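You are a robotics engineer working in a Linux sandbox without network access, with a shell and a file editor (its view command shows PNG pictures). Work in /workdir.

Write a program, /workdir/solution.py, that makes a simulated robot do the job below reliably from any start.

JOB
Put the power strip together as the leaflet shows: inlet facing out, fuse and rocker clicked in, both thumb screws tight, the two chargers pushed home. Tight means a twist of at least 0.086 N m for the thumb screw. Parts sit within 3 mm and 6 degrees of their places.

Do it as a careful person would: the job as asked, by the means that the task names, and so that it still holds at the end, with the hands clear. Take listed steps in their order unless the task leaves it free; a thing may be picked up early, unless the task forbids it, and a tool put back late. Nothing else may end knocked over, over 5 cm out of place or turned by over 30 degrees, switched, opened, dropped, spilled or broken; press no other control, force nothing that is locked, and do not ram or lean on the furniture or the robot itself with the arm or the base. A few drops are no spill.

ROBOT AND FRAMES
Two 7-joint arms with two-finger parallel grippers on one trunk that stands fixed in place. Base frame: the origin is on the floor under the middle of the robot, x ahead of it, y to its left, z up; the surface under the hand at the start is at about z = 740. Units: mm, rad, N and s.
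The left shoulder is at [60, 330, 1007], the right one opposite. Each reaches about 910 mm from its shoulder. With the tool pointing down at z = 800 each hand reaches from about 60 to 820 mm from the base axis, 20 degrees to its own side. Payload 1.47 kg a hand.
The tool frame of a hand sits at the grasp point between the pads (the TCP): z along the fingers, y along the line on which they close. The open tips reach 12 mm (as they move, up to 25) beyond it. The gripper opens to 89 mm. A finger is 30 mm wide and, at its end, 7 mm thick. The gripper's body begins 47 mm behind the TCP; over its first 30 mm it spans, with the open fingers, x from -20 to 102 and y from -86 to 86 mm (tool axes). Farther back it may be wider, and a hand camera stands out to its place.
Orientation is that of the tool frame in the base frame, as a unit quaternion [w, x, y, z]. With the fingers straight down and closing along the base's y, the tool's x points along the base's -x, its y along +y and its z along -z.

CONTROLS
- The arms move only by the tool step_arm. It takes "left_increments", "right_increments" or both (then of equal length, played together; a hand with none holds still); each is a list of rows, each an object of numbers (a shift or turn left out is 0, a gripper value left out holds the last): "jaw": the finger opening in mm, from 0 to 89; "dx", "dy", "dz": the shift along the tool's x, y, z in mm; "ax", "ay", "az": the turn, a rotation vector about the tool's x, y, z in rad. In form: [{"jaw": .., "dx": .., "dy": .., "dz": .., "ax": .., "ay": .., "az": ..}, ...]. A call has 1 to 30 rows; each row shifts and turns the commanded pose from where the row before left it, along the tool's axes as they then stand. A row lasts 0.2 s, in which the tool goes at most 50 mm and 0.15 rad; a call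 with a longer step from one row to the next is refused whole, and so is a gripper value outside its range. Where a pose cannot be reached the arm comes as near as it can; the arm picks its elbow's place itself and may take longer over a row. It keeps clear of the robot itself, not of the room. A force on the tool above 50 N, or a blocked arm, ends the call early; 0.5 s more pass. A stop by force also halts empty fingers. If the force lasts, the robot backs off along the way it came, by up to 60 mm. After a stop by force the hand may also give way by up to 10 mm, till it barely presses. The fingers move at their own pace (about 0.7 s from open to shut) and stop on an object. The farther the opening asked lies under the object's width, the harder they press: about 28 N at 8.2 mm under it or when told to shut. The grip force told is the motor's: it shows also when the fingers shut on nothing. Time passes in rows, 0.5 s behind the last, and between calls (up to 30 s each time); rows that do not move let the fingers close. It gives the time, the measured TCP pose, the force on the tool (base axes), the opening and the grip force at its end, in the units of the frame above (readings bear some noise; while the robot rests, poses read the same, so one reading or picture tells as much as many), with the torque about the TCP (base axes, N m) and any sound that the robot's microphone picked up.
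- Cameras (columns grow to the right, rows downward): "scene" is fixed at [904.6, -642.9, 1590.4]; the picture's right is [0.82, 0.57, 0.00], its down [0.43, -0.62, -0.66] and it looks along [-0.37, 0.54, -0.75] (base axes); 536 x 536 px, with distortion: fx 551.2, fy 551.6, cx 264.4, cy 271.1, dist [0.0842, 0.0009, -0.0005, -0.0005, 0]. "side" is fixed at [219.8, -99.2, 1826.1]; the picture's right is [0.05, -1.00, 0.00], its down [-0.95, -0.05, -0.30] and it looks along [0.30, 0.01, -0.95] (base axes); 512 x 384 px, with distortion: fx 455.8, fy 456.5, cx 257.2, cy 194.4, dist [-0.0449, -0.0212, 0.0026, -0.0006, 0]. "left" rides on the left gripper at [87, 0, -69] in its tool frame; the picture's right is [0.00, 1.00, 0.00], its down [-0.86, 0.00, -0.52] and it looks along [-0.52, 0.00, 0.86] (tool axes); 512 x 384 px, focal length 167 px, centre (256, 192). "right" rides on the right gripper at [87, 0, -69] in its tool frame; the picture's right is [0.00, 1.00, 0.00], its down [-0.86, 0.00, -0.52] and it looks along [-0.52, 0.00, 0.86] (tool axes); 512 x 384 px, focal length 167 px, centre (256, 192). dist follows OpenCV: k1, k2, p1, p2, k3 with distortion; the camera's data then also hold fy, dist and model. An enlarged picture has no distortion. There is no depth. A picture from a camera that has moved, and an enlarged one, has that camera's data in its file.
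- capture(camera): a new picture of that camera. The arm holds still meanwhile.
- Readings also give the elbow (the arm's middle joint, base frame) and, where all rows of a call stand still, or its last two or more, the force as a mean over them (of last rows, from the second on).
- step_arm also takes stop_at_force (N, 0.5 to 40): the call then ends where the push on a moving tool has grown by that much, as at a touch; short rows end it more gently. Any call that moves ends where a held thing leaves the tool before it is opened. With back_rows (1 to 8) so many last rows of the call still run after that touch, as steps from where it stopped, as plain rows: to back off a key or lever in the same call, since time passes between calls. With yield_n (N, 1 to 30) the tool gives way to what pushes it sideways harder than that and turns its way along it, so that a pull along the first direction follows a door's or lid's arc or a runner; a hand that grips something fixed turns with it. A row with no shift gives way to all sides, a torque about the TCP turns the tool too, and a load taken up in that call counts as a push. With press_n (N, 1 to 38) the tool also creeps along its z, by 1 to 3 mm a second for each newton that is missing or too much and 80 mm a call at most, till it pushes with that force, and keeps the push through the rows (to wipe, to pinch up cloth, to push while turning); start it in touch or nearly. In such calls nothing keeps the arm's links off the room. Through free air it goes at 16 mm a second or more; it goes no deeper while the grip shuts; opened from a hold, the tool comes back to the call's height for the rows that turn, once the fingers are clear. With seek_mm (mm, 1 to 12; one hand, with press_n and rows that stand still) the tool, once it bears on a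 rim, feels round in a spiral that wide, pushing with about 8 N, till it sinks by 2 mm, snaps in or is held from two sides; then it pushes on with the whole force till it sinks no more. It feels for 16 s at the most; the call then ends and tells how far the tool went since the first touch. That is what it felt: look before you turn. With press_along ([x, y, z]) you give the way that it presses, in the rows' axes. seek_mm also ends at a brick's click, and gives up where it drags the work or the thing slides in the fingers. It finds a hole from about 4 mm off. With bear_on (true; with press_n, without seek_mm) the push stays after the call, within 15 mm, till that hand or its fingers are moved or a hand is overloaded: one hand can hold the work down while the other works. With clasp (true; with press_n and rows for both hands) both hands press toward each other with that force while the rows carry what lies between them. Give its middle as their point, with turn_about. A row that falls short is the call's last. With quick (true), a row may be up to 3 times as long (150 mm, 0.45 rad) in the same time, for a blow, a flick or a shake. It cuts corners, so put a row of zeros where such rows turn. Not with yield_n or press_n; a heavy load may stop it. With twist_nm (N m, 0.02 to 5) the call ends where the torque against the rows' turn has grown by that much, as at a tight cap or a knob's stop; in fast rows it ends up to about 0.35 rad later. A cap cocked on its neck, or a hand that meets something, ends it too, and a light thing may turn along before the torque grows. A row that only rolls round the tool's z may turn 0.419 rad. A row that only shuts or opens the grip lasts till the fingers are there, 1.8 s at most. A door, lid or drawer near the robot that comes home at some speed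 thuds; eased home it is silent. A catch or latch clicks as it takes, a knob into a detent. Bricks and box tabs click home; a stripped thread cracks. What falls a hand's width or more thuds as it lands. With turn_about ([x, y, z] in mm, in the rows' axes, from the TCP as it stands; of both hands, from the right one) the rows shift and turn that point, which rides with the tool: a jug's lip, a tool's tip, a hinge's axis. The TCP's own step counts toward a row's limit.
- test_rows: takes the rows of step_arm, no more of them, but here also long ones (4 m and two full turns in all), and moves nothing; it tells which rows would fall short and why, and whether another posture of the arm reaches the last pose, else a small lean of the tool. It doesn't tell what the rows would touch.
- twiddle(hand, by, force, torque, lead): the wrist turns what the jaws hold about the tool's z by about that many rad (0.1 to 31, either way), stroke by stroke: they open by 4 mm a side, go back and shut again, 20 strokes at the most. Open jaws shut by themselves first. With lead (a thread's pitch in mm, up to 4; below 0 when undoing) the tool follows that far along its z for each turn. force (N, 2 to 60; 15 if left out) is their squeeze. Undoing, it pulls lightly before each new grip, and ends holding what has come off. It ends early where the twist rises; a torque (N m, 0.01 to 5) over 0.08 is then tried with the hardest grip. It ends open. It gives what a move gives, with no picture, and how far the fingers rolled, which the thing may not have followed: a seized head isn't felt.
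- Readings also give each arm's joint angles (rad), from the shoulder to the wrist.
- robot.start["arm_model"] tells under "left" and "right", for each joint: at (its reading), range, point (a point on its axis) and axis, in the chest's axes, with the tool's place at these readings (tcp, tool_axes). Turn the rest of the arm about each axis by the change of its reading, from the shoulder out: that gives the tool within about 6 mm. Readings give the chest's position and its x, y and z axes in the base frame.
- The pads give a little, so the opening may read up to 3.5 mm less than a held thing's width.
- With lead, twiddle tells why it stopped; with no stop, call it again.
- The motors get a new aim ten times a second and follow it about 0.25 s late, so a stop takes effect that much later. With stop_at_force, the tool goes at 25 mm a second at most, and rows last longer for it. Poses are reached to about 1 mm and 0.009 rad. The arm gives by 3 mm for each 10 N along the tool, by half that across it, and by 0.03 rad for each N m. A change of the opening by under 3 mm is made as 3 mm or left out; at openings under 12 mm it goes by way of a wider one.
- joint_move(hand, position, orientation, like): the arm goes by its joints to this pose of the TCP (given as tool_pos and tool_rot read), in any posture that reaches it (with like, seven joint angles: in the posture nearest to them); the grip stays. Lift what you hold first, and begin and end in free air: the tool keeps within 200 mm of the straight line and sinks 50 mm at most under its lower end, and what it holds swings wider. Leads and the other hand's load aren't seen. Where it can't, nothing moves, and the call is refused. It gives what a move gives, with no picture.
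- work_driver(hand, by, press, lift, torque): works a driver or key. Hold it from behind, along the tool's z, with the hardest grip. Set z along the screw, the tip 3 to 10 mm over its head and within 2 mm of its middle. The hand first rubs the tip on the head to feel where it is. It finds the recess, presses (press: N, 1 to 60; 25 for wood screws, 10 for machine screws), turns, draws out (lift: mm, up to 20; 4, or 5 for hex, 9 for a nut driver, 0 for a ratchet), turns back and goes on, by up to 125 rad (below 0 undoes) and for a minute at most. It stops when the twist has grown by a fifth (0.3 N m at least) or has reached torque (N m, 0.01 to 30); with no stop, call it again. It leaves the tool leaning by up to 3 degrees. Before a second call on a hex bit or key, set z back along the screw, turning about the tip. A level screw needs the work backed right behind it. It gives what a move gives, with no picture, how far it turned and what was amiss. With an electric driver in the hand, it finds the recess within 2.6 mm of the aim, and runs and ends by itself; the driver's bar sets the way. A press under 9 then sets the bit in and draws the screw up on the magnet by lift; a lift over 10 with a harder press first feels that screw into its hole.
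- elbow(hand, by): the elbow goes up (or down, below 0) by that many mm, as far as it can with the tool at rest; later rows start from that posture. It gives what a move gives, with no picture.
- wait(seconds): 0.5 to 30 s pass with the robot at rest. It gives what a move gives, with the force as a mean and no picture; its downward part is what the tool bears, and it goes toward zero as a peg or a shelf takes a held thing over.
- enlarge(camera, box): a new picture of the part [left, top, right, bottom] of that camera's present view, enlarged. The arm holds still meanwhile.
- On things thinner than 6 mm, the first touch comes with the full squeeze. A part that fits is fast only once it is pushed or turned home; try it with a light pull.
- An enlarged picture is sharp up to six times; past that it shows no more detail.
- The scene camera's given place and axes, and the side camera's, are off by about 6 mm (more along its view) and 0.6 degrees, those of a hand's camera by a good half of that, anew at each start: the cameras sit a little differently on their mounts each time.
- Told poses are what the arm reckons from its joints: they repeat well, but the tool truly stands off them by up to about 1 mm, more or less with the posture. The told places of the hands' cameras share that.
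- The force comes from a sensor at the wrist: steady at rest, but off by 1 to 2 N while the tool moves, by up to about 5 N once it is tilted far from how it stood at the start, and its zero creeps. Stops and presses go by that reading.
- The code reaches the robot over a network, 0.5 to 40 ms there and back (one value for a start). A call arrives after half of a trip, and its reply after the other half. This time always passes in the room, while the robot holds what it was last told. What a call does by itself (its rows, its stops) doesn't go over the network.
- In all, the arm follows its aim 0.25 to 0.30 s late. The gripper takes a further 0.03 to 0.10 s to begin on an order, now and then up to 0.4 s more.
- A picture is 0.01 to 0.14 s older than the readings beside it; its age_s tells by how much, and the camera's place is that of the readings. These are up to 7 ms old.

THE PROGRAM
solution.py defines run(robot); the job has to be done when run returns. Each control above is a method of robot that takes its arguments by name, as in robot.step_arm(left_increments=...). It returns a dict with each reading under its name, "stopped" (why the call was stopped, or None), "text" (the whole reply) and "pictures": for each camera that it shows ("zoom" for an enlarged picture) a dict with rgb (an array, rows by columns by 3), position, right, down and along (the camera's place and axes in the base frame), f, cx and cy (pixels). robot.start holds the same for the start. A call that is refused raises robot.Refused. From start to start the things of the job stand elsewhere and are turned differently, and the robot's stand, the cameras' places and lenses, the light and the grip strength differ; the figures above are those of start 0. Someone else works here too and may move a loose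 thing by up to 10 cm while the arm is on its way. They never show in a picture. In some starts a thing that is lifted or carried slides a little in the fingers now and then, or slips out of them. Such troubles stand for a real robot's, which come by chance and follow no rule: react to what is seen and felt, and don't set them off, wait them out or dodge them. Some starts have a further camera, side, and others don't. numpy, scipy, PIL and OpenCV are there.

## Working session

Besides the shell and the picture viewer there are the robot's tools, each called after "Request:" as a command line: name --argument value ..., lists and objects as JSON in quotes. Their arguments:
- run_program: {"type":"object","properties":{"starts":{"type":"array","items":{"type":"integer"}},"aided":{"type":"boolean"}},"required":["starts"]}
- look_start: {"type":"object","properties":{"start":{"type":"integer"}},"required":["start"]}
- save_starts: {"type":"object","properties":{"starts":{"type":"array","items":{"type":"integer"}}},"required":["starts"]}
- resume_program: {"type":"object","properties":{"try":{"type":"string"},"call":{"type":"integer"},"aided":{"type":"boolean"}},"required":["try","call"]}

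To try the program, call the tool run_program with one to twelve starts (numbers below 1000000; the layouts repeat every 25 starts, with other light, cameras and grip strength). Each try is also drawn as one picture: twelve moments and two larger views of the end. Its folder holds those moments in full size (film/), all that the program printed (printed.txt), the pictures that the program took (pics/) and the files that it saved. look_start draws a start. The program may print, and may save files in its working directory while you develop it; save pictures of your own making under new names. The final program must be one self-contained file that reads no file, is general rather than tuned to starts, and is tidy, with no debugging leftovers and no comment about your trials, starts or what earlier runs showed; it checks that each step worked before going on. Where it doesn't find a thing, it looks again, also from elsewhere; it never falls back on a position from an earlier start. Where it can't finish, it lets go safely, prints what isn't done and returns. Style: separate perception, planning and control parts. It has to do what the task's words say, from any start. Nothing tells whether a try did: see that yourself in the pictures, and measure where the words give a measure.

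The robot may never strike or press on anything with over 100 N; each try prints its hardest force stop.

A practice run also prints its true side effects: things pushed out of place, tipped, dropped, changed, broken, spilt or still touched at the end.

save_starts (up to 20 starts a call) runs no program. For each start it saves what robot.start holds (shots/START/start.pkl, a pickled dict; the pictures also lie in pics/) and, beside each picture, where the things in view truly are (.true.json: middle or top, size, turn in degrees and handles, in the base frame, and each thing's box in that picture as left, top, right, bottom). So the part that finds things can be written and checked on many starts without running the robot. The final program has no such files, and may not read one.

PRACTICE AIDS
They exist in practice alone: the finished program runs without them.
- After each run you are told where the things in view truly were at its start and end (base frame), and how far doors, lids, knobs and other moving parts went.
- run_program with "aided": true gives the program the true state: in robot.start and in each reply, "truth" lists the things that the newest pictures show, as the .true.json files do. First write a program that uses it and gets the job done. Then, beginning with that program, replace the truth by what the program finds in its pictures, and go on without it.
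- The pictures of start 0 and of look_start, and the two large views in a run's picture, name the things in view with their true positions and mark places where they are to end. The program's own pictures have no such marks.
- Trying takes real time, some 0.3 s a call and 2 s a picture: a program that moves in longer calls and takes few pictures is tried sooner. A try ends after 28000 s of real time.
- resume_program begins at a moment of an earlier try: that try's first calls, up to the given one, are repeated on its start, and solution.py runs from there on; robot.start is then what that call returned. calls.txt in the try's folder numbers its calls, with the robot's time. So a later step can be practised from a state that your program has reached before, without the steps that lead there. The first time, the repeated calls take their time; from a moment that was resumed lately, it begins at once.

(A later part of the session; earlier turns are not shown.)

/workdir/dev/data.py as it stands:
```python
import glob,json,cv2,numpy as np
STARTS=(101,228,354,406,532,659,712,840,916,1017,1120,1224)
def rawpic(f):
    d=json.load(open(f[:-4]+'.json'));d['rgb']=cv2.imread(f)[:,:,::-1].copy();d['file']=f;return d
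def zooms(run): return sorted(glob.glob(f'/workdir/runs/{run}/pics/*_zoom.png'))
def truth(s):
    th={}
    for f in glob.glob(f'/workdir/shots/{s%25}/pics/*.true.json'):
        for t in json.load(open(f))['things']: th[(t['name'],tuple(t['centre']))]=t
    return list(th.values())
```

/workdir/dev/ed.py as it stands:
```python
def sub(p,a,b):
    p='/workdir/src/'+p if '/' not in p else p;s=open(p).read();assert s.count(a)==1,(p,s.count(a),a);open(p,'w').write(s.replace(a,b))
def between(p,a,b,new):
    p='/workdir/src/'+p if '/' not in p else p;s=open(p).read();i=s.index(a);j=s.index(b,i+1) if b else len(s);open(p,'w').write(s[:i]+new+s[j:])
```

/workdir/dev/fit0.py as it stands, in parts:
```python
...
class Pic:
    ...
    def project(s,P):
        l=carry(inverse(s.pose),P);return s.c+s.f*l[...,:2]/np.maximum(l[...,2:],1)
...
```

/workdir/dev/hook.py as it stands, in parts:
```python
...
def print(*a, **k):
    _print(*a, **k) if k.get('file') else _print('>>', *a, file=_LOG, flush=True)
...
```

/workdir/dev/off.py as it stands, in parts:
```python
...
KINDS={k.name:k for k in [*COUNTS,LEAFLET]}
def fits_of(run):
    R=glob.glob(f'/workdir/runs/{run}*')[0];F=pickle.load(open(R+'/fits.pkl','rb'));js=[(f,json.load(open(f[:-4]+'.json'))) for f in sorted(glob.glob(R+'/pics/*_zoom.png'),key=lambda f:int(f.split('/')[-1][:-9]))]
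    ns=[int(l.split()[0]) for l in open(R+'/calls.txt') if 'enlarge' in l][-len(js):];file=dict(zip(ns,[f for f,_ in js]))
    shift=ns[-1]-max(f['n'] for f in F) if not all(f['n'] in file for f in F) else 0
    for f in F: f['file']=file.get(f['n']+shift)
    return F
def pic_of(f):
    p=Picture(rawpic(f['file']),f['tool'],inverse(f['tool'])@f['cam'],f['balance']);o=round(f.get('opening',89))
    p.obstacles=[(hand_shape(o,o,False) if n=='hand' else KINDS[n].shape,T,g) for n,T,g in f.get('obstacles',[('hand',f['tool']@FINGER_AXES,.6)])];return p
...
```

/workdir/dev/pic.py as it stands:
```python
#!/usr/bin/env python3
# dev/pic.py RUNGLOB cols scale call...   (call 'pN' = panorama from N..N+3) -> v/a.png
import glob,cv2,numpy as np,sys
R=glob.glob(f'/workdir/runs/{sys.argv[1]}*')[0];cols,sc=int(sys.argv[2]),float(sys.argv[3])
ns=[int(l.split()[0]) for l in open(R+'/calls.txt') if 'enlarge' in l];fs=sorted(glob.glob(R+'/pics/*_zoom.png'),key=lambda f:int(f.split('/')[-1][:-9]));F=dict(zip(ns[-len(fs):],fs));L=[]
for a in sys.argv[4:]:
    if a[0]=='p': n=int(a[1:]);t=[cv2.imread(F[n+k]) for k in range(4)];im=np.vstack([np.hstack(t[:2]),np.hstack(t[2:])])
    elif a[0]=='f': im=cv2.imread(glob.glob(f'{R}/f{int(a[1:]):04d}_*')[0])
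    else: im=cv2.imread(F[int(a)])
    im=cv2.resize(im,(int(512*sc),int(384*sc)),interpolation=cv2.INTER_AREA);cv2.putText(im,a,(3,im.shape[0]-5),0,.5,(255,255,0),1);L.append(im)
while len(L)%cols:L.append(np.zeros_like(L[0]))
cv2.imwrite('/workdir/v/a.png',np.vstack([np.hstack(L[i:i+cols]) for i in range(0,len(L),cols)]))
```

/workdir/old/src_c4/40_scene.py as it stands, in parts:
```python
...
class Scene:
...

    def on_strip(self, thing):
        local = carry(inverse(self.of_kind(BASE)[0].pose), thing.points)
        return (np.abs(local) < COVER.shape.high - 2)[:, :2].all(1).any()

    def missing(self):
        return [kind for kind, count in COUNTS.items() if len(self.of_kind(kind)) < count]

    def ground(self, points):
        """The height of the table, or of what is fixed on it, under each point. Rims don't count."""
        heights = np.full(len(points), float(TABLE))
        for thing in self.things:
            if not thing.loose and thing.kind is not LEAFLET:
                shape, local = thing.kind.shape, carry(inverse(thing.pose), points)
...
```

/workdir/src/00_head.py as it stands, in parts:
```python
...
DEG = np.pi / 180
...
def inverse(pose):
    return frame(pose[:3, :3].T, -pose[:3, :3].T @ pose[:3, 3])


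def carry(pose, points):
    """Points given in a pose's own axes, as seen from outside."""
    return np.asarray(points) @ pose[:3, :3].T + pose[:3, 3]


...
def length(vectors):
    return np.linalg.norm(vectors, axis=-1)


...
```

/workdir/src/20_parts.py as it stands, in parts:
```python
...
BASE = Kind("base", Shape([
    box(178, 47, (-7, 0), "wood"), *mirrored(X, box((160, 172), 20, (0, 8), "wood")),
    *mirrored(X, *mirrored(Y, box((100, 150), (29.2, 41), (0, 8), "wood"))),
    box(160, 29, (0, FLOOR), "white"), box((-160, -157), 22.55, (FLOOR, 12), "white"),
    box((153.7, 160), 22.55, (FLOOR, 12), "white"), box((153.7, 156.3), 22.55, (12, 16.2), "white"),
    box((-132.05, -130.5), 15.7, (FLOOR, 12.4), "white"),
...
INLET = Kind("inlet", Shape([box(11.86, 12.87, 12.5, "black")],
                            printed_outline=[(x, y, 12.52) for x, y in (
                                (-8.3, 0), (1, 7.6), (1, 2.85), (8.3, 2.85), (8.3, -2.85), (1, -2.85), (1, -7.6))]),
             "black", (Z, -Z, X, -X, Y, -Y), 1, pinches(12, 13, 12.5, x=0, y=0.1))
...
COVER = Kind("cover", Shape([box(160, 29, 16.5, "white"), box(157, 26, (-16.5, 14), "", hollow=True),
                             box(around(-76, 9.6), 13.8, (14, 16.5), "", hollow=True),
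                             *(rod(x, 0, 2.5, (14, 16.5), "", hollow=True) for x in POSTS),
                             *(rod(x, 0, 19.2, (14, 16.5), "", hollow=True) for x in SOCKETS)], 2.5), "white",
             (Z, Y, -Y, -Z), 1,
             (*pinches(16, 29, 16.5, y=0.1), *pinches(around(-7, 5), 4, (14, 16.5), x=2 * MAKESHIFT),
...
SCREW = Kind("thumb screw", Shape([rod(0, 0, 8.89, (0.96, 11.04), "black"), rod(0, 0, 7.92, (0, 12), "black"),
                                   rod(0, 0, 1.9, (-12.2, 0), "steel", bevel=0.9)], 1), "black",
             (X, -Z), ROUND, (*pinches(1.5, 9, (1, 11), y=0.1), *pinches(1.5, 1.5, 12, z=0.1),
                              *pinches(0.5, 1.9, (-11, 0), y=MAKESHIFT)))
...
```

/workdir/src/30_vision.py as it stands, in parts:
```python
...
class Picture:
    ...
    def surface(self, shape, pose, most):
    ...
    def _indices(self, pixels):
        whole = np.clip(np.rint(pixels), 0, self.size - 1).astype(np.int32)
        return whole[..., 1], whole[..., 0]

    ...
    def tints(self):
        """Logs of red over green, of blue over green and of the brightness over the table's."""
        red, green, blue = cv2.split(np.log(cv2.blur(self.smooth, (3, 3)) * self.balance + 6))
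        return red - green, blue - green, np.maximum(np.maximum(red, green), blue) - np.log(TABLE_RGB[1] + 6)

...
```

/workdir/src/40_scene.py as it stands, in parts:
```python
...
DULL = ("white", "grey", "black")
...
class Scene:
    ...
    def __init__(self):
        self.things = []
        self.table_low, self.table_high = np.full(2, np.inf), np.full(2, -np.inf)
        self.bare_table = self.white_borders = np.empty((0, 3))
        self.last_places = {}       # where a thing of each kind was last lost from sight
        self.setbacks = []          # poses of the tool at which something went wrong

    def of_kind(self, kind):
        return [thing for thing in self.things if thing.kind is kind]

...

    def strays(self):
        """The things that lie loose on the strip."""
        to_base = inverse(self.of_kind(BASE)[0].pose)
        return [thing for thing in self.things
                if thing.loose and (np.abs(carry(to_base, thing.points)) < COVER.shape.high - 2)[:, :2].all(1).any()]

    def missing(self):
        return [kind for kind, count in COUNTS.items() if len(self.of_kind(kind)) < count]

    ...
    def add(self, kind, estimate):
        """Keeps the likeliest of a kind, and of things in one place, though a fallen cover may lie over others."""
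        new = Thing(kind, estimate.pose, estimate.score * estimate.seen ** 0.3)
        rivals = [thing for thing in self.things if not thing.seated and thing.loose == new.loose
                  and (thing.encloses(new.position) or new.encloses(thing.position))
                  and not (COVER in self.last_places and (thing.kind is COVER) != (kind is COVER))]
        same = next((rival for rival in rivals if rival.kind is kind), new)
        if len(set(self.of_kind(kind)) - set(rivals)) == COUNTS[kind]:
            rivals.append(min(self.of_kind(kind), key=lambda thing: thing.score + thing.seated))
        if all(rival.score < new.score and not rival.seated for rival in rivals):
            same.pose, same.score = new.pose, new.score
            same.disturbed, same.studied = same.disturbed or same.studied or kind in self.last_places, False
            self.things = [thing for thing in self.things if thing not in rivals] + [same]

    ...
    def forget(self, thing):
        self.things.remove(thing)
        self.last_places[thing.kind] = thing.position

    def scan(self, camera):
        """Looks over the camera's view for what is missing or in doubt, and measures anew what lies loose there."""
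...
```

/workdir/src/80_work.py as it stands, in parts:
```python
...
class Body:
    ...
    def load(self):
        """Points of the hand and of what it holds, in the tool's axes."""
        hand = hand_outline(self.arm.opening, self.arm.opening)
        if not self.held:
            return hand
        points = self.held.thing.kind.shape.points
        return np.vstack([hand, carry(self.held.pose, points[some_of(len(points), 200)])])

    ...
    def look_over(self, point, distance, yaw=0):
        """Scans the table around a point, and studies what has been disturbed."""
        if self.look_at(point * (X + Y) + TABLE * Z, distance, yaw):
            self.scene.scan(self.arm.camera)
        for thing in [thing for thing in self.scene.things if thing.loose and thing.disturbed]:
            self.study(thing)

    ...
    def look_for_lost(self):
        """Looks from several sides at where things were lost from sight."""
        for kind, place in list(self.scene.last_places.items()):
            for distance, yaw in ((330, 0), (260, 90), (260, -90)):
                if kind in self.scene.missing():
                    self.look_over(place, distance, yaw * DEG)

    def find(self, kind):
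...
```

View /workdir/v/a.png

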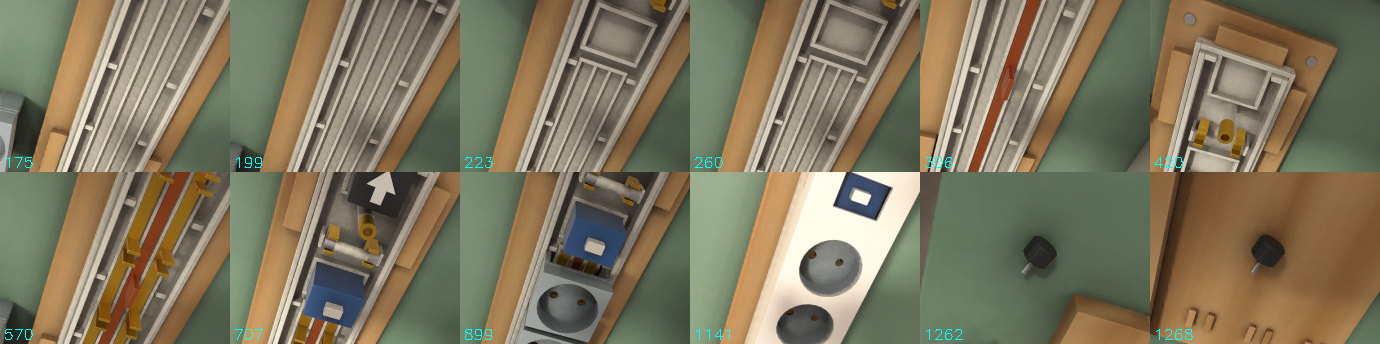

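```bash
cd /workdir && grep -n "ident.*thumb\|STUDIED thumb\|FORGET\|rescan thumb" runs/039_start1607/log.txt | tr -s ' ' | cut -c1-120 | head -50; dev/pic.py '038*1601' 6 0.45 468 470 472 557 559 561 615 617 619 779 781 783
```

```text
29: ident#49 thumb screw e0.77 c0.89 seen1.00 s0.71 [550. 463. 749.] [ 1. -0. 0.]
30: ident#50 thumb screw e0.44 c0.65 seen1.00 s0.33 [679. 1. 762.] [ 1. 0. -0.]
31: ident#51 thumb screw e0.75 c0.65 seen1.00 s0.56 [700. 329. 756.] [ 1. -0. 0.]
32: ident#52 thumb screw e0.44 c0.70 seen1.00 s0.34 [676. 50. 762.] [ 1. -0. 0.]
33: ident#53 thumb screw e0.36 c0.52 seen1.00 s0.23 [678. 94. 769.] [ 1. -0. 0.]
44: fit#68 rescan thumb screw e0.68 c0.92 seen1.00 d [-0.16 0.84 0.01] [-0.02 0.01 0.86] at [550.08 463.5 748.85] 
45: fit#69 rescan thumb screw e0.66 c0.66 seen1.00 d [1.08 0.39 0.07] [ 0. -0. -0.89] at [701.04 329.72 756.39] 
46: ident#70 thumb screw e0.64 c0.99 seen1.00 s0.64 [550. 464. 749.] [ 1. -0. 0.]
47: ident#71 thumb screw e0.66 c0.67 seen1.00 s0.50 [701. 330. 756.] [ 1. -0. 0.]
48: ident#72 thumb screw e0.31 c0.43 seen0.98 s0.17 [700. 155. 761.] [ 1. -0. 0.04]
49: ident#73 thumb screw e0.39 c0.33 seen0.90 s0.19 [704. 111. 761.] [ 0.99 -0. 0.11]
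50: ident#74 thumb screw e0.53 c0.42 seen1.00 s0.30 [667. 94. 769.] [ 0.99 0.01 -0.1 ]
67: ident#95 thumb screw e0.33 c0.76 seen0.96 s0.27 [673. 139. 762.] [ 1. -0. -0.]
68: ident#96 thumb screw e0.48 c0.69 seen1.00 s0.37 [674. -97. 766.] [ 0.97 -0.02 0.23]
69: ident#97 thumb screw e0.40 c0.57 seen0.99 s0.28 [673. 161. 762.] [1. 0. 0.]
70: ident#98 thumb screw e0.33 c0.84 seen0.92 s0.29 [698. 141. 762.] [ 1. 0. -0.]
71: ident#99 thumb screw e0.31 c0.54 seen0.94 s0.20 [700. 172. 760.] [ 1. -0. 0.06]
82: ident#114 thumb screw e0.44 c0.65 seen1.00 s0.33 [669. -28. 765.] [ 1. -0. -0.]
83: ident#115 thumb screw e0.44 c0.67 seen1.00 s0.33 [669. 62. 766.] [ 1. -0. -0.]
84: ident#116 thumb screw e0.66 c0.78 seen1.00 s0.55 [676. -0. 772.] [0.97 0. 0.26]
85: ident#117 thumb screw e0.40 c0.62 seen1.00 s0.29 [669. -74. 766.] [ 1. -0. -0.]
86: ident#118 thumb screw e0.48 c0.50 seen0.88 s0.30 [670. 105. 763.] [ 0.99 -0.01 -0.13]
97: ident#133 thumb screw e0.51 c0.58 seen1.00 s0.35 [ 483. -462. 751.] [ 0.96 0.01 -0.28]
98: ident#134 thumb screw e0.34 c0.44 seen0.76 s0.20 [ 671. -119. 759.] [ 1. -0. -0.07]
99: ident#135 thumb screw e0.46 c0.44 seen0.96 s0.27 [ 705. -101. 762.] [ 1. 0. -0.]
100: ident#136 thumb screw e0.39 c0.58 seen1.00 s0.27 [681. 2. 762.] [ 1. -0. -0.]
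101: ident#137 thumb screw e0.37 c0.53 seen1.00 s0.24 [681. -60. 762.] [ 1. 0. -0.]
125: fit#163 rescan thumb screw e0.33 c0.40 seen0.99 d [-7.7 -6.94 -9.3 ] [-0.04 6.83 -0.12] at [668.55 -7.28 762.43] 
126: FORGET thumb screw [676. -0. 772.] look_over
127: ident#164 thumb screw e0.39 c0.63 seen1.00 s0.28 [698. 62. 762.] [1. 0. 0.]
128: ident#165 thumb screw e0.49 c0.61 seen1.00 s0.35 [672. -73. 766.] [ 1. 0. -0.]
129: ident#166 thumb screw e0.38 c0.57 seen1.00 s0.25 [669. 109. 768.] [ 1. -0. -0.]
130: ident#167 thumb screw e0.52 c0.43 seen1.00 s0.30 [672. -18. 762.] [ 1. 0. -0.]
131: ident#168 thumb screw e0.49 c0.70 seen0.89 s0.38 [674. 62. 762.] [1. 0. 0.06]
140: STUDIED thumb screw s0.19 kept False [674.13 62.79 762.11] 180 90 8s
149: ident#188 thumb screw e0.53 c0.69 seen1.00 s0.41 [671. 63. 766.] [ 1. 0. -0.]
150: ident#189 thumb screw e0.55 c0.54 seen1.00 s0.36 [672. -28. 766.] [ 1. 0. -0.]
151: ident#190 thumb screw e0.48 c0.60 seen0.99 s0.34 [701. 66. 762.] [1. 0. 0.]
152: ident#191 thumb screw e0.77 c0.54 seen1.00 s0.50 [700. 331. 756.] [ 1. -0. 0.]
153: ident#192 thumb screw e0.62 c0.61 seen1.00 s0.44 [672. 18. 769.] [ 1. -0. -0.04]
162: STUDIED thumb screw s0.54 kept True [699.41 329.64 756.36] 166 90 6s
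858: FORGET yellow charger [574. 218. 803.] assemble
```

View /workdir/v/a.png

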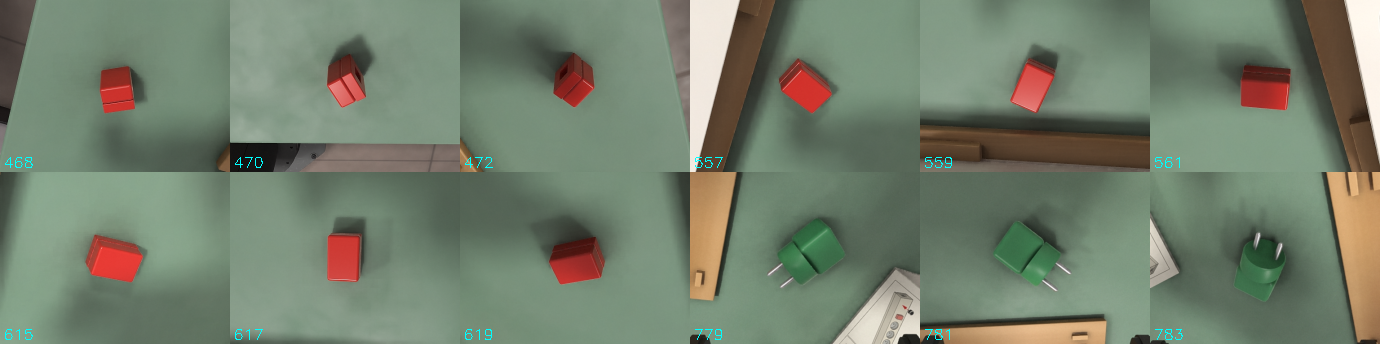

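```bash
cd /workdir && awk '$1>=515 && $1<=650 {printf "%s%s ", $1, substr($4,1,1)}' runs/038_start1601/calls.txt; echo; awk '$1>=515 && $1<=650 {if ($2-p>8) printf "%s(%ds) ", $1, $2-p; p=$2}' runs/038_start1601/calls.txt
```

```text
515s 516e 517s 518s 519s 520e 521j 522e 523s 524e 525s 526s 527s 528e 529j 530e 531s 532e 533e 534s 535e 536s 537s 538e 539j 540s 541j 542s 543s 544s 545s 546j 547e 548e 549e 550e 551e 552e 553e 554e 555e 556j 557e 558j 559e 560j 561e 562e 563j 564e 565s 566s 567s 568s 569s 570e 571j 572j 573e 574e 575s 576e 577s 578s 579s 580e 581j 582e 583s 584e 585s 586s 587s 588e 589j 590e 591s 592e 593s 594s 595s 596e 597j 598s 599j 600s 601s 602s 603s 604j 605e 606e 607e 608e 609e 610e 611e 612e 613e 614j 615e 616j 617e 618j 619e 620e 621j 622e 623s 624s 625s 626s 627s 628e 629j 630j 631e 632e 633s 634e 635s 636s 637s 638s 639e 640e 641j 642e 643s 644s 645s 646s 647s 648s 649s 650s 
515(700s) 518(17s) 526(17s) 562(19s) 578(17s) 586(17s) 594(17s) 620(13s) 
```

```bash
cd /workdir && dev/pic.py '038*1601' 4 0.7 516 524 535 564 574 576 584 592 622 632 634 640
```

```text
(no output)
```

View /workdir/v/a.png

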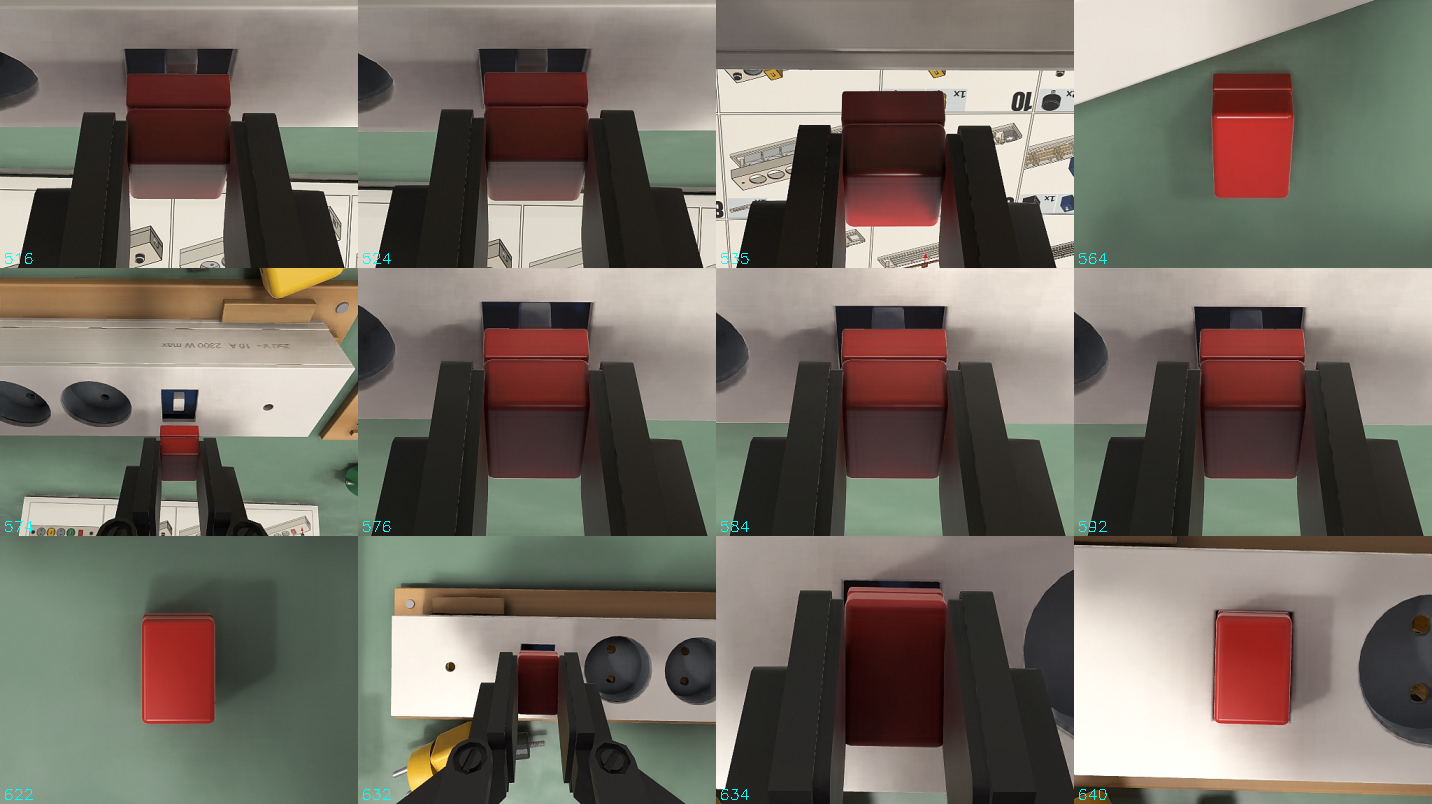

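```bash
cd /workdir && cat > /tmp/t.py <<'EOF'
exec(open('/workdir/dev/off.py').read())
import collections
rows=[]
for R in sorted(glob.glob('/workdir/runs/03[2679]*')):
    try: F=fits_of(R.split('/')[-1])
    except Exception as e: continue
    st=pickle.load(open(sorted(glob.glob(R+'/state_[0-9].pkl'))[0],'rb'))
    base=[p for n,p,s,d in st['things'] if n=='base'][0]
    real=[f['pose'][:3,3] for f in F if f['kind']=='thumb screw' and f['edges']*(.25+.75*f['colour'])>0.6 and f['who']!='held']
    for f in F:
        if f['kind'] in('thumb screw','inlet') and f.get('file'):
            p=pic_of(f);K=KINDS[f['kind']];pts,col=p.surface(K.shape,f['pose'],300)
            if (col=='black').sum()<10: continue
            r,c=p._indices(p.project(pts[col=='black']));L=p.tints[2][r,c]
            sc=f['edges']*(.25+.75*f['colour'])
            isreal=f['who'] in('held','inspect') or (K is SCREW and any(length(f['pose'][:3,3]-q)<6 for q in real)) or (K is INLET and sc>.5)
            rows.append((R[-13:],f['n'],f['kind'],f['who'],isreal,sc,*np.percentile(L,(25,50,75,90))))
pickle.dump(rows,open('/tmp/rows.pkl','wb'))
S=collections.defaultdict(list)
for r in rows:
    if r[4] or r[5]>.3: S[r[2],r[3] if r[4] else 'any',r[4]].append(r[6:])
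for k,v in sorted(S.items()): v=np.array(v);print(k,len(v),'median light: p5,50,95,max',np.percentile(v[:,1],(5,50,95,100)),'q75',np.percentile(v[:,2],(50,95,100)),'q25',np.percentile(v[:,0],(0,5,50,95,100)))
EOF
grep -n "ident" dev/hook.py | head -5; OMP_NUM_THREADS=1 timeout 550 python3 /tmp/t.py
```

```text
107:_id = Scene.identify
109:    e = _id(s, cam, pic, kind, blob); log(f'  ident#{_N["call"]} {kind.name} e{e.edges:.2f} c{e.colour:.2f} seen{e.seen:.2f} s{e.score:.2f}', e.pose[:3, 3].round(), e.pose[2, :3]); return e
110:Scene.identify = _id2
('inlet', 'follow', np.True_) 40 median light: p5,50,95,max [-1.4  -1.15 -0.84 -0.59] q75 [-0.85 -0.5  -0.38] q25 [-1.73 -1.67 -1.33 -0.92 -0.78]
('inlet', 'held', True) 92 median light: p5,50,95,max [-1.54 -1.4  -0.99 -0.92] q75 [-1.12 -0.73 -0.53] q25 [-2.12 -2.03 -1.85 -1.31 -1.26]
('inlet', 'inspect', True) 77 median light: p5,50,95,max [-1.18 -0.99 -0.51 -0.42] q75 [-0.66 -0.25  0.11] q25 [-1.52 -1.31 -1.13 -0.7  -0.57]
('inlet', 'rescan', np.True_) 31 median light: p5,50,95,max [-1.33 -0.72 -0.38 -0.36] q75 [-0.47 -0.25 -0.18] q25 [-1.55 -1.49 -0.83 -0.56 -0.53]
('inlet', 'study', np.True_) 12 median light: p5,50,95,max [-1.21 -0.92 -0.51 -0.51] q75 [-0.71 -0.34 -0.3 ] q25 [-1.39 -1.34 -1.06 -0.6  -0.58]
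('inlet', 'tight', np.True_) 8 median light: p5,50,95,max [-1.09 -1.01 -0.7  -0.57] q75 [-0.62 -0.41 -0.4 ] q25 [-1.43 -1.37 -1.19 -0.88 -0.77]
('thumb screw', 'any', False) 40 median light: p5,50,95,max [-1.2  -1.05 -0.83 -0.82] q75 [-0.89 -0.64 -0.6 ] q25 [-1.42 -1.34 -1.15 -0.98 -0.93]
('thumb screw', 'follow', True) 97 median light: p5,50,95,max [-1.25 -1.05 -0.85 -0.46] q75 [-0.87 -0.58 -0.36] q25 [-1.84 -1.68 -1.31 -1.03 -0.98]
('thumb screw', 'held', True) 149 median light: p5,50,95,max [-1.65 -1.37 -1.11 -0.88] q75 [-1.11 -0.59 -0.49] q25 [-2.29 -2.   -1.51 -1.22 -1.09]
('thumb screw', 'inspect', True) 182 median light: p5,50,95,max [-1.37 -1.02 -0.29  0.18] q75 [-0.51 -0.22  0.2 ] q25 [-1.54 -1.45 -1.22 -0.82  0.17]
('thumb screw', 'rescan', True) 103 median light: p5,50,95,max [-1.2  -0.93 -0.79 -0.7 ] q75 [-0.76 -0.51 -0.46] q25 [-1.93 -1.5  -1.1  -0.9  -0.8 ]
('thumb screw', 'study', True) 63 median light: p5,50,95,max [-1.11 -0.84 -0.34 -0.18] q75 [-0.69 -0.31 -0.16] q25 [-1.33 -1.2  -0.99 -0.8  -0.2 ]
('thumb screw', 'tight', True) 22 median light: p5,50,95,max [-1.15 -0.96 -0.76 -0.56] q75 [-0.8  -0.62 -0.52] q25 [-1.48 -1.3  -1.1  -0.9  -0.78]
```

```bash
cd /workdir && cat > /tmp/t.py <<'EOF'
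exec(open('/workdir/dev/off.py').read())
rows=[]
for R in sorted(glob.glob('/workdir/runs/03[2679]*')):
    try: F=fits_of(R.split('/')[-1])
    except Exception as e: continue
    ns=[int(l.split()[0]) for l in open(R+'/calls.txt') if 'enlarge' in l];fs=sorted(glob.glob(R+'/pics/*_zoom.png'),key=lambda f:int(f.split('/')[-1][:-9]));file=dict(zip(ns[-len(fs):],fs))
    st=pickle.load(open(sorted(glob.glob(R+'/state_[0-9].pkl'))[0],'rb'))
    base=[p for n,p,s,d in st['things'] if n=='base'][0]
    ph=[];re_=[]
    for l in open(R+'/log.txt'):
        if l.startswith('STEP'): break
        m=re.match(r'\s+ident#(\d+) (thumb screw|fuse|inlet|socket cup) e(\S+) c(\S+) seen(\S+) s(\S+) \[([^\]]*)\]',l)
        if m:
            pos=np.array(m[7].split(),float);loc=carry(inverse(base),pos)
            if abs(loc[0])<160 and abs(loc[1])<30 and float(m[6])>.3: ph.append((m[2],float(m[6])))
    sc=[round(float(s),2) for n,p,s,d in st['things'] if n in('thumb screw',)]
    fu=[round(float(s),2) for n,p,s,d in st['things'] if n in('fuse','inlet')]
    print(R[-13:],'screws',sc,'inlet/fuse',fu,'phantoms in base',sorted(ph,key=lambda a:-a[1])[:3])
EOF
OMP_NUM_THREADS=1 timeout 550 python3 /tmp/t.py
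```

```text
032_start1550 screws [0.68, 0.73] inlet/fuse [0.89, 0.65] phantoms in base [('fuse', 0.37)]
032_start1553 screws [0.73, 0.69] inlet/fuse [0.82, 0.65] phantoms in base [('inlet', 0.32), ('fuse', 0.32)]
032_start1557 screws [0.63, 0.5] inlet/fuse [0.8, 0.64] phantoms in base [('thumb screw', 0.39), ('thumb screw', 0.35), ('thumb screw', 0.33)]
032_start1558 screws [0.69, 0.54] inlet/fuse [0.92, 0.67] phantoms in base [('thumb screw', 0.36), ('thumb screw', 0.33), ('thumb screw', 0.31)]
032_start1559 screws [0.67, 0.61] inlet/fuse [0.85, 0.55] phantoms in base [('thumb screw', 0.36), ('thumb screw', 0.33), ('thumb screw', 0.32)]
032_start1563 screws [0.66, 0.74] inlet/fuse [0.88, 0.68] phantoms in base [('thumb screw', 0.35), ('thumb screw', 0.35), ('thumb screw', 0.34)]
032_start1565 screws [0.68, 0.54] inlet/fuse [0.85, 0.65] phantoms in base [('thumb screw', 0.42), ('thumb screw', 0.38), ('thumb screw', 0.36)]
032_start1572 screws [0.59, 0.69] inlet/fuse [0.79, 0.71] phantoms in base [('thumb screw', 0.4), ('thumb screw', 0.36), ('thumb screw', 0.35)]
036_start1583 screws [0.69, 0.55] inlet/fuse [0.89, 0.65] phantoms in base [('thumb screw', 0.36), ('thumb screw', 0.33)]
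036_start1585 screws [0.63, 0.73] inlet/fuse [0.82, 0.68] phantoms in base [('thumb screw', 0.36), ('thumb screw', 0.32)]
036_start1587 screws [0.68, 0.59] inlet/fuse [0.89, 0.59] phantoms in base [('thumb screw', 0.32)]
036_start1588 screws [0.59, 0.65] inlet/fuse [0.85, 0.66] phantoms in base [('thumb screw', 0.38), ('thumb screw', 0.38), ('thumb screw', 0.37)]
036_start1589 screws [0.76, 0.73] inlet/fuse [0.66, 0.72] phantoms in base []
036_start1590 screws [0.73, 0.52] inlet/fuse [0.87, 0.55] phantoms in base [('thumb screw', 0.34), ('thumb screw', 0.34), ('thumb screw', 0.33)]
036_start1591 screws [0.67, 0.49] inlet/fuse [0.64, 0.79] phantoms in base [('thumb screw', 0.41), ('thumb screw', 0.37), ('thumb screw', 0.34)]
036_start1592 screws [0.54, 0.72] inlet/fuse [0.9, 0.56] phantoms in base [('thumb screw', 0.41), ('thumb screw', 0.36), ('thumb screw', 0.35)]
036_start1593 screws [0.67, 0.74] inlet/fuse [0.94, 0.59] phantoms in base [('thumb screw', 0.31), ('thumb screw', 0.31), ('thumb screw', 0.31)]
036_start1594 screws [0.67, 0.73] inlet/fuse [0.79, 0.66] phantoms in base [('thumb screw', 0.36), ('thumb screw', 0.35), ('thumb screw', 0.33)]
036_start1595 screws [0.68, 0.68] inlet/fuse [0.76, 0.57] phantoms in base [('thumb screw', 0.39), ('thumb screw', 0.35), ('thumb screw', 0.35)]
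036_start1596 screws [0.64, 0.8] inlet/fuse [0.86, 0.62] phantoms in base [('thumb screw', 0.39), ('thumb screw', 0.36), ('thumb screw', 0.36)]
037_start1583 screws [0.69, 0.58] inlet/fuse [0.89, 0.62] phantoms in base [('thumb screw', 0.33)]
037_start1585 screws [0.65, 0.74] inlet/fuse [0.77, 0.66] phantoms in base [('thumb screw', 0.37), ('thumb screw', 0.31), ('thumb screw', 0.31)]
037_start1588 screws [0.66, 0.8] inlet/fuse [0.88, 0.66] phantoms in base [('thumb screw', 0.39), ('thumb screw', 0.37), ('thumb screw', 0.37)]
037_start1589 screws [0.72, 0.71] inlet/fuse [0.71, 0.67] phantoms in base [('fuse', 0.38)]
037_start1592 screws [0.55, 0.74] inlet/fuse [0.91, 0.48] phantoms in base [('thumb screw', 0.37), ('thumb screw', 0.33), ('inlet', 0.32)]
037_start1595 screws [0.68, 0.68] inlet/fuse [0.8, 0.58] phantoms in base [('thumb screw', 0.39), ('thumb screw', 0.36), ('thumb screw', 0.36)]
039_start1600 screws [0.67, 0.61] inlet/fuse [0.86, 0.59] phantoms in base [('thumb screw', 0.4), ('thumb screw', 0.39), ('thumb screw', 0.38)]
039_start1601 screws [0.7, 0.67] inlet/fuse [0.74, 0.74] phantoms in base [('fuse', 0.57), ('thumb screw', 0.5), ('thumb screw', 0.36)]
039_start1607 screws [0.64, 0.55] inlet/fuse [0.83, 0.66] phantoms in base [('thumb screw', 0.55), ('thumb screw', 0.37), ('thumb screw', 0.34)]
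```

```bash
cd /workdir && cat > /tmp/e.py <<'EOF'
exec(open('/workdir/dev/ed.py').read())
sub('40_scene.py','''    def strays(self):
        """The things that lie loose on the strip."""
        to_base = inverse(self.of_kind(BASE)[0].pose)
        return [thing for thing in self.things
                if thing.loose and (np.abs(carry(to_base, thing.points)) < COVER.shape.high - 2)[:, :2].all(1).any()]
''','''    def on_strip(self, thing):
        return any((np.abs(carry(inverse(base.pose), thing.points)) < COVER.shape.high - 2)[:, :2].all(1).any()
                   for base in self.of_kind(BASE))

    def strays(self):
        return [thing for thing in self.things if thing.loose and self.on_strip(thing)]

    def credit(self, thing):
        """How far a thing is believed in: less for a dull one on the strip, as its ribs and shadows can look so."""
        suspect = thing.kind.colour in DULL and not thing.studied and self.on_strip(thing)
        return thing.seated + thing.score * (0.7 if suspect else 1)
''')
sub('40_scene.py','''            rivals.append(min(self.of_kind(kind), key=lambda thing: thing.score + thing.seated))
        if all(rival.score < new.score and not rival.seated for rival in rivals):''','''            rivals.append(min(self.of_kind(kind), key=self.credit))
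        if all(self.credit(rival) < self.credit(new) for rival in rivals):''')
sub('40_scene.py','''        self.setbacks = [] ''','''        self.lately_lost = []       # kinds that haven't been looked for there yet
        self.setbacks = [] ''')
sub('40_scene.py','''        self.last_places[thing.kind] = thing.position
''','''        self.last_places[thing.kind] = thing.position
        self.lately_lost.append(thing.kind)
''')
sub('80_work.py','''        """Looks from several sides at where things were lost from sight."""
        for kind, place in list(self.scene.last_places.items()):
            for distance, yaw in ((330, 0), (260, 90), (260, -90)):
                if kind in self.scene.missing():
                    self.look_over(place, distance, yaw * DEG)
''','''        """Looks from several sides at where things have lately been lost from sight."""
        places = {kind: self.scene.last_places[kind] for kind in self.scene.lately_lost}
        self.scene.lately_lost.clear()
        for kind, place in places.items():
            for distance, yaw in ((330, 0), (260, 90), (260, -90)):
                if kind in self.scene.missing():
                    self.look_over(place, distance, yaw * DEG)
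''')
EOF
python3 /tmp/e.py; grep -n "last_places" src/*.py | cut -c1-150; grep -n "fuse e" runs/039_start1601/log.txt | head -8 | tr -s ' '| cut -c1-110; grep -n "ident.* base" runs/039_start1601/log.txt | head -3| tr -s ' '; sed -n 1,105p dev/hook.py | cut -c1-220
```

```text
src/40_scene.py:120:        self.last_places = {}       # where a thing of each kind was last lost from sight
src/40_scene.py:180:            covered = thing.kind is BASE and kind is COVER and COVER in self.last_places
src/40_scene.py:244:                  and not (COVER in self.last_places and (thing.kind is COVER) != (kind is COVER))]
src/40_scene.py:250:            same.disturbed, same.studied = same.disturbed or same.studied or kind in self.last_places, False
src/40_scene.py:285:        self.last_places[thing.kind] = thing.position
src/40_scene.py:299:            enough = POSSIBLE if kind in self.last_places and kind.colour not in DULL else LIKELY
src/80_work.py:110:        places = {kind: self.scene.last_places[kind] for kind in self.scene.lately_lost}
src/80_work.py:119:        near = self.scene.last_places.get(kind, self.arm.pose[:3, 3])
src/80_work.py:315:        self.scene.last_places[self.held.thing.kind] = arm.pose[:3, 3]
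src/90_job.py:141:        if kind in scene.last_places or not scene.spare(kind):
30: ident#50 fuse e0.66 c0.79 seen0.74 s0.55 [ 582. -200. 743.] [ 1. -0. -0.]
31: ident#51 fuse e0.14 c0.08 seen0.49 s0.04 [657. 24. 750.] [ 1. -0. 0.04]
44: ident#68 fuse e0.31 c0.65 seen1.00 s0.23 [482. 494. 743.] [1. 0. 0.]
45: ident#69 fuse e0.32 c0.65 seen1.00 s0.23 [482. 495. 743.] [ 1. -0. -0.]
46: ident#70 fuse e0.33 c0.22 seen0.58 s0.14 [655. 28. 750.] [ 1. -0. 0.05]
64: fit#92 rescan fuse e0.73 c0.86 seen1.00 d [-0.7 2.61 0.01] [ 0. -0. -0.39] at [ 581.23 -196.97 743.09] 
65: ident#93 fuse e0.73 c0.86 seen1.00 s0.65 [ 581. -197. 743.] [ 1. 0. -0.]
66: ident#94 fuse e0.57 c1.00 seen0.97 s0.57 [662. 9. 761.] [ 1. 0. -0.]
11: ident#31 base e0.77 c0.87 seen1.00 s0.69 [ 685. -131. 747.] [ 0. -0. 1.]

# ---------------------------------------------------------------- dev hooks (never in the final file)
import pickle, time, base64, zlib, traceback, sys
np.set_printoptions(precision=2, suppress=True, linewidth=200)
_LOG = open('log.txt', 'w'); _N = dict(call=0, pic=0, fit=0); _FITS = []
def log(*a): print(*a, file=_LOG, flush=True)
_print = print
def print(*a, **k):
    _print(*a, **k) if k.get('file') else _print('>>', *a, file=_LOG, flush=True)
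_TR = {}
def _truth(r):
    T = r.get('truth') or []
    for t in (T.get('things', []) if isinstance(T, dict) else T):
        try:
            v = np.array([*(t.get('centre') or t.get('top')), t.get('yaw') or 0, t.get('tilt') or 0], float); old = _TR.setdefault(t['name'], [])
            if all(np.abs(v - o)[:3].max() > 0.9 or np.abs(v - o)[3:].max() > 4 for o in old):
                old.append(v)
                if 0 in _N or 'FIRST' in globals(): log('  TRUE', t['name'], v)
        except Exception as e:
            if 'err' not in _TR: _TR['err'] = 1; log('truth?', e, t)
class Spy:
    def __init__(s, r): s.r = r; s.start = r.start; s.Refused = r.Refused; s.last = r.start
    def __getattr__(s, name):
        f = getattr(s.r, name)
        def g(**k):
            try: r = f(**k)
            except s.Refused as e: log('  REFUSED', name, e); raise
            _N['call'] += 1
            if name == 'enlarge':
                _N['pic'] += 1; r['pictures']['zoom']['n'] = _N['call']; _truth(r); return r
            h = k.get('hand') or ('left' if 'left_increments' in k else 'right'); s.last = r
            rows = k.get(h + '_increments', []); opt = {a: (np.round(b, 2).tolist()) for a, b in k.items() if 'increments' not in a and a not in ('hand', 'position', 'orientation', 'like')}
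            extra = [l for l in r['text'].split('\n') if l and not l.startswith(('left_', 'right_', 'time_s', 'chest')) and 'joints allow' not in l and 'stops so far' not in l]
            extra = [l.split('; the commanded')[0].replace('the force on the tool changed by as much as was asked', 'force') for l in extra]
            log(f"  #{_N['call']} t{r['time_s']:.1f} {name[:4]} {h[0]} n{len(rows)} j{rows[0].get('jaw','') if rows else ''}", opt or '', np.array(r[h + '_tool_pos']), 'F', np.array(r[h + '_contact_force']), 'w', r[h + '
                ('dq %.2f' % np.abs(np.array(k['like']) - r[h + '_joint angles']).max()) if 'like' in k else '', *extra)
            return r
        return g
_pf = Camera.picture_from
def _picture_from(s, raw):
    p = _pf(s, raw); p.n = raw.get('n'); p.hand = s.arm.hand; return p
Camera.picture_from = _picture_from
KINDS = {k.name: k for k in [*COUNTS, LEAFLET]}; _SH = {id(k.shape): k.name for k in KINDS.values()}
def _overlay(p, shape, T, lab):
    im = p.rgb[:, :, ::-1].copy(); P, uv, n, _ = p.outline(shape, T, 900)
    for u, nn in zip(uv, n): cv2.circle(im, tuple(np.round(u * 8).astype(int)), 7, (0, 255, 0) if p.edge_support(u[None], nn[None], 1.6) > .5 else (0, 0, 255), -1, cv2.LINE_AA, 3)
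    cv2.putText(im, lab, (3, 16), 0, .55, (0, 255, 255), 1, cv2.LINE_AA); return im
def _note(who, p, shape, start, e, more=''):
    d = offset(e.pose, start); name = _SH.get(id(shape), '?')
    if 'held' in who: d = np.kron(np.eye(2), p.tool[:3, :3]).T @ d
    log(f'  fit#{p.n} {who} {name} e{e.edges:.2f} c{e.colour:.2f} seen{e.seen:.2f} d', d[:3], d[3:] / DEG, 'at', e.pose[:3, 3], more)
    cv2.imwrite(f'f{p.n:04d}_{who}.jpg', _overlay(p, shape, e.pose, f'{p.n} {who} {e.edges:.2f} {e.colour:.2f}'), [1, 92])
    _FITS.append(dict(n=p.n, who=who, kind=name, start=start, pose=e.pose, tool=p.tool, cam=p.pose, balance=p.balance, hand=p.hand, edges=e.edges, colour=e.colour, opening=_W.arm.opening,
                      obstacles=[(_SH.get(id(a), 'hand'), b, c) for a, b, c in p.obstacles]))
_bf = best_fit; _pl = plainest
def best_fit(p, shape, poses, *a, **k):
    e = _bf(p, shape, poses, *a, **k); who = sys._getframe(1).f_code.co_name; e.src = (p, shape, poses[0])
    if who == 'follow': _note('tight', p, shape, poses[0], e)
    return e
def plainest(m, *es):
    e = _pl(m, *es); who = sys._getframe(1).f_code.co_name
    if who != 'refit': _note(who.replace('fit_held', 'held').replace('fit_in_seat', 'inspect').replace('locate_seat', 'locate'), *next(a.src for a in es if hasattr(a, 'src')), e, '/'.join(f'{a.edges:.2f}' for a in es))
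    return e
_rf = Scene.refit
def _refit(s, p, kind, pose):
    e = _rf(s, p, kind, pose); who = sys._getframe(2).f_code.co_name
    if who != '_id2': _note('rescan' if who == 'scan' else 'follow', p, kind.shape, pose, e)
    return e
Scene.refit = _refit
_pt = plan_transfer
def plan_transfer(room, thing, *a, **k):
    t = time.time(); p = _pt(room, thing, *a, **k); ln = lambda T: round(np.arccos(np.clip(-T[2, 2], -1, 1)) / DEG)
    log(f' plan {thing.kind.name}', thing.position, f'{time.time()-t:.1f}s', p and (p.hand, 'w', float(p.grip.width), 'lean', ln(p.source.part @ p.grip.tool), ln(p.target.part @ p.grip.tool), 'cost', round(float(p.cost),
    if not p: save_state(_W, f'plan{_N["call"]}')
    return p
def save_state(w, tag):
    st = dict(things=[(t.kind.name, t.pose, t.score, t.seat and SEATS.index(t.seat)) for t in w.scene.things], scene={k: v for k, v in vars(w.scene).items() if k not in ('things', 'last_places')}, tag=tag, hand=w.arm.han
              arms={h: (a.aim, {k: v for k, v in vars(a.camera).items() if k not in ('robot', 'arm')}) for h, a in w.arms.items()})
    pickle.dump(st, open(f'state_{tag}.pkl', 'wb')); log(f'== state {tag} call {_N["call"]} cpu {time.process_time():.0f}')
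def load_state(w, blob):
    st = pickle.loads(zlib.decompress(base64.b64decode(blob))); vars(w.scene).update(st['scene']); w.arm = w.arms[st['hand']]; _N['call'] = st['call']
    w.scene.things = [Thing(KINDS[n], p, s, None if d is None else SEATS[d]) for n, p, s, d in st['things']]
    global FIRST; FIRST = st.get('tag')
    for h, (aim, cam) in st['arms'].items(): w.arms[h].aim = aim; vars(w.arms[h].camera).update(cam)
_wi = Assembler.__init__
def _init(s, r):
    global _W
    _W = s; _wi(s, r)
Assembler.__init__ = _init
_do = Assembler.fill
def _do2(s, seat):
    i = [a is seat for a in SEATS].index(True); k = _N[i] = _N.get(i, -1) + 1; save_state(s, f'{i}' + 'abcdefghijklmnopqrstuvwxyz'[k % 26] * (k > 0)); log('STEP', i, seat.kind.name)
    if i == 0 and not k:
        for h, a in s.arms.items(): log('mount', h, offset(a.camera.in_tool, CAMERA_IN_TOOL) / [1, 1, 1, DEG, DEG, DEG], np.sqrt(np.diag(a.camera.doubt)) / [1, 1, 1, DEG, DEG, DEG])
        log('table', s.scene.table_low, s.scene.table_high, [(t.kind.name[:6], *t.position.round().astype(int).tolist(), round(float(t.score), 2)) for t in s.scene.things])
    return _do(s, seat)
Assembler.fill = _do2
_ho = Handler.height_over
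def _ho2(s, part):
    h = _ho(s, part)
    if sys._getframe(1).f_code.co_name == 'insert' and _N.get('h') != h: log('  high', round(h, 2))
    _N['h'] = h; return h
Handler.height_over = _ho2
_is = inspect_seat
def inspect_seat(*a):
```

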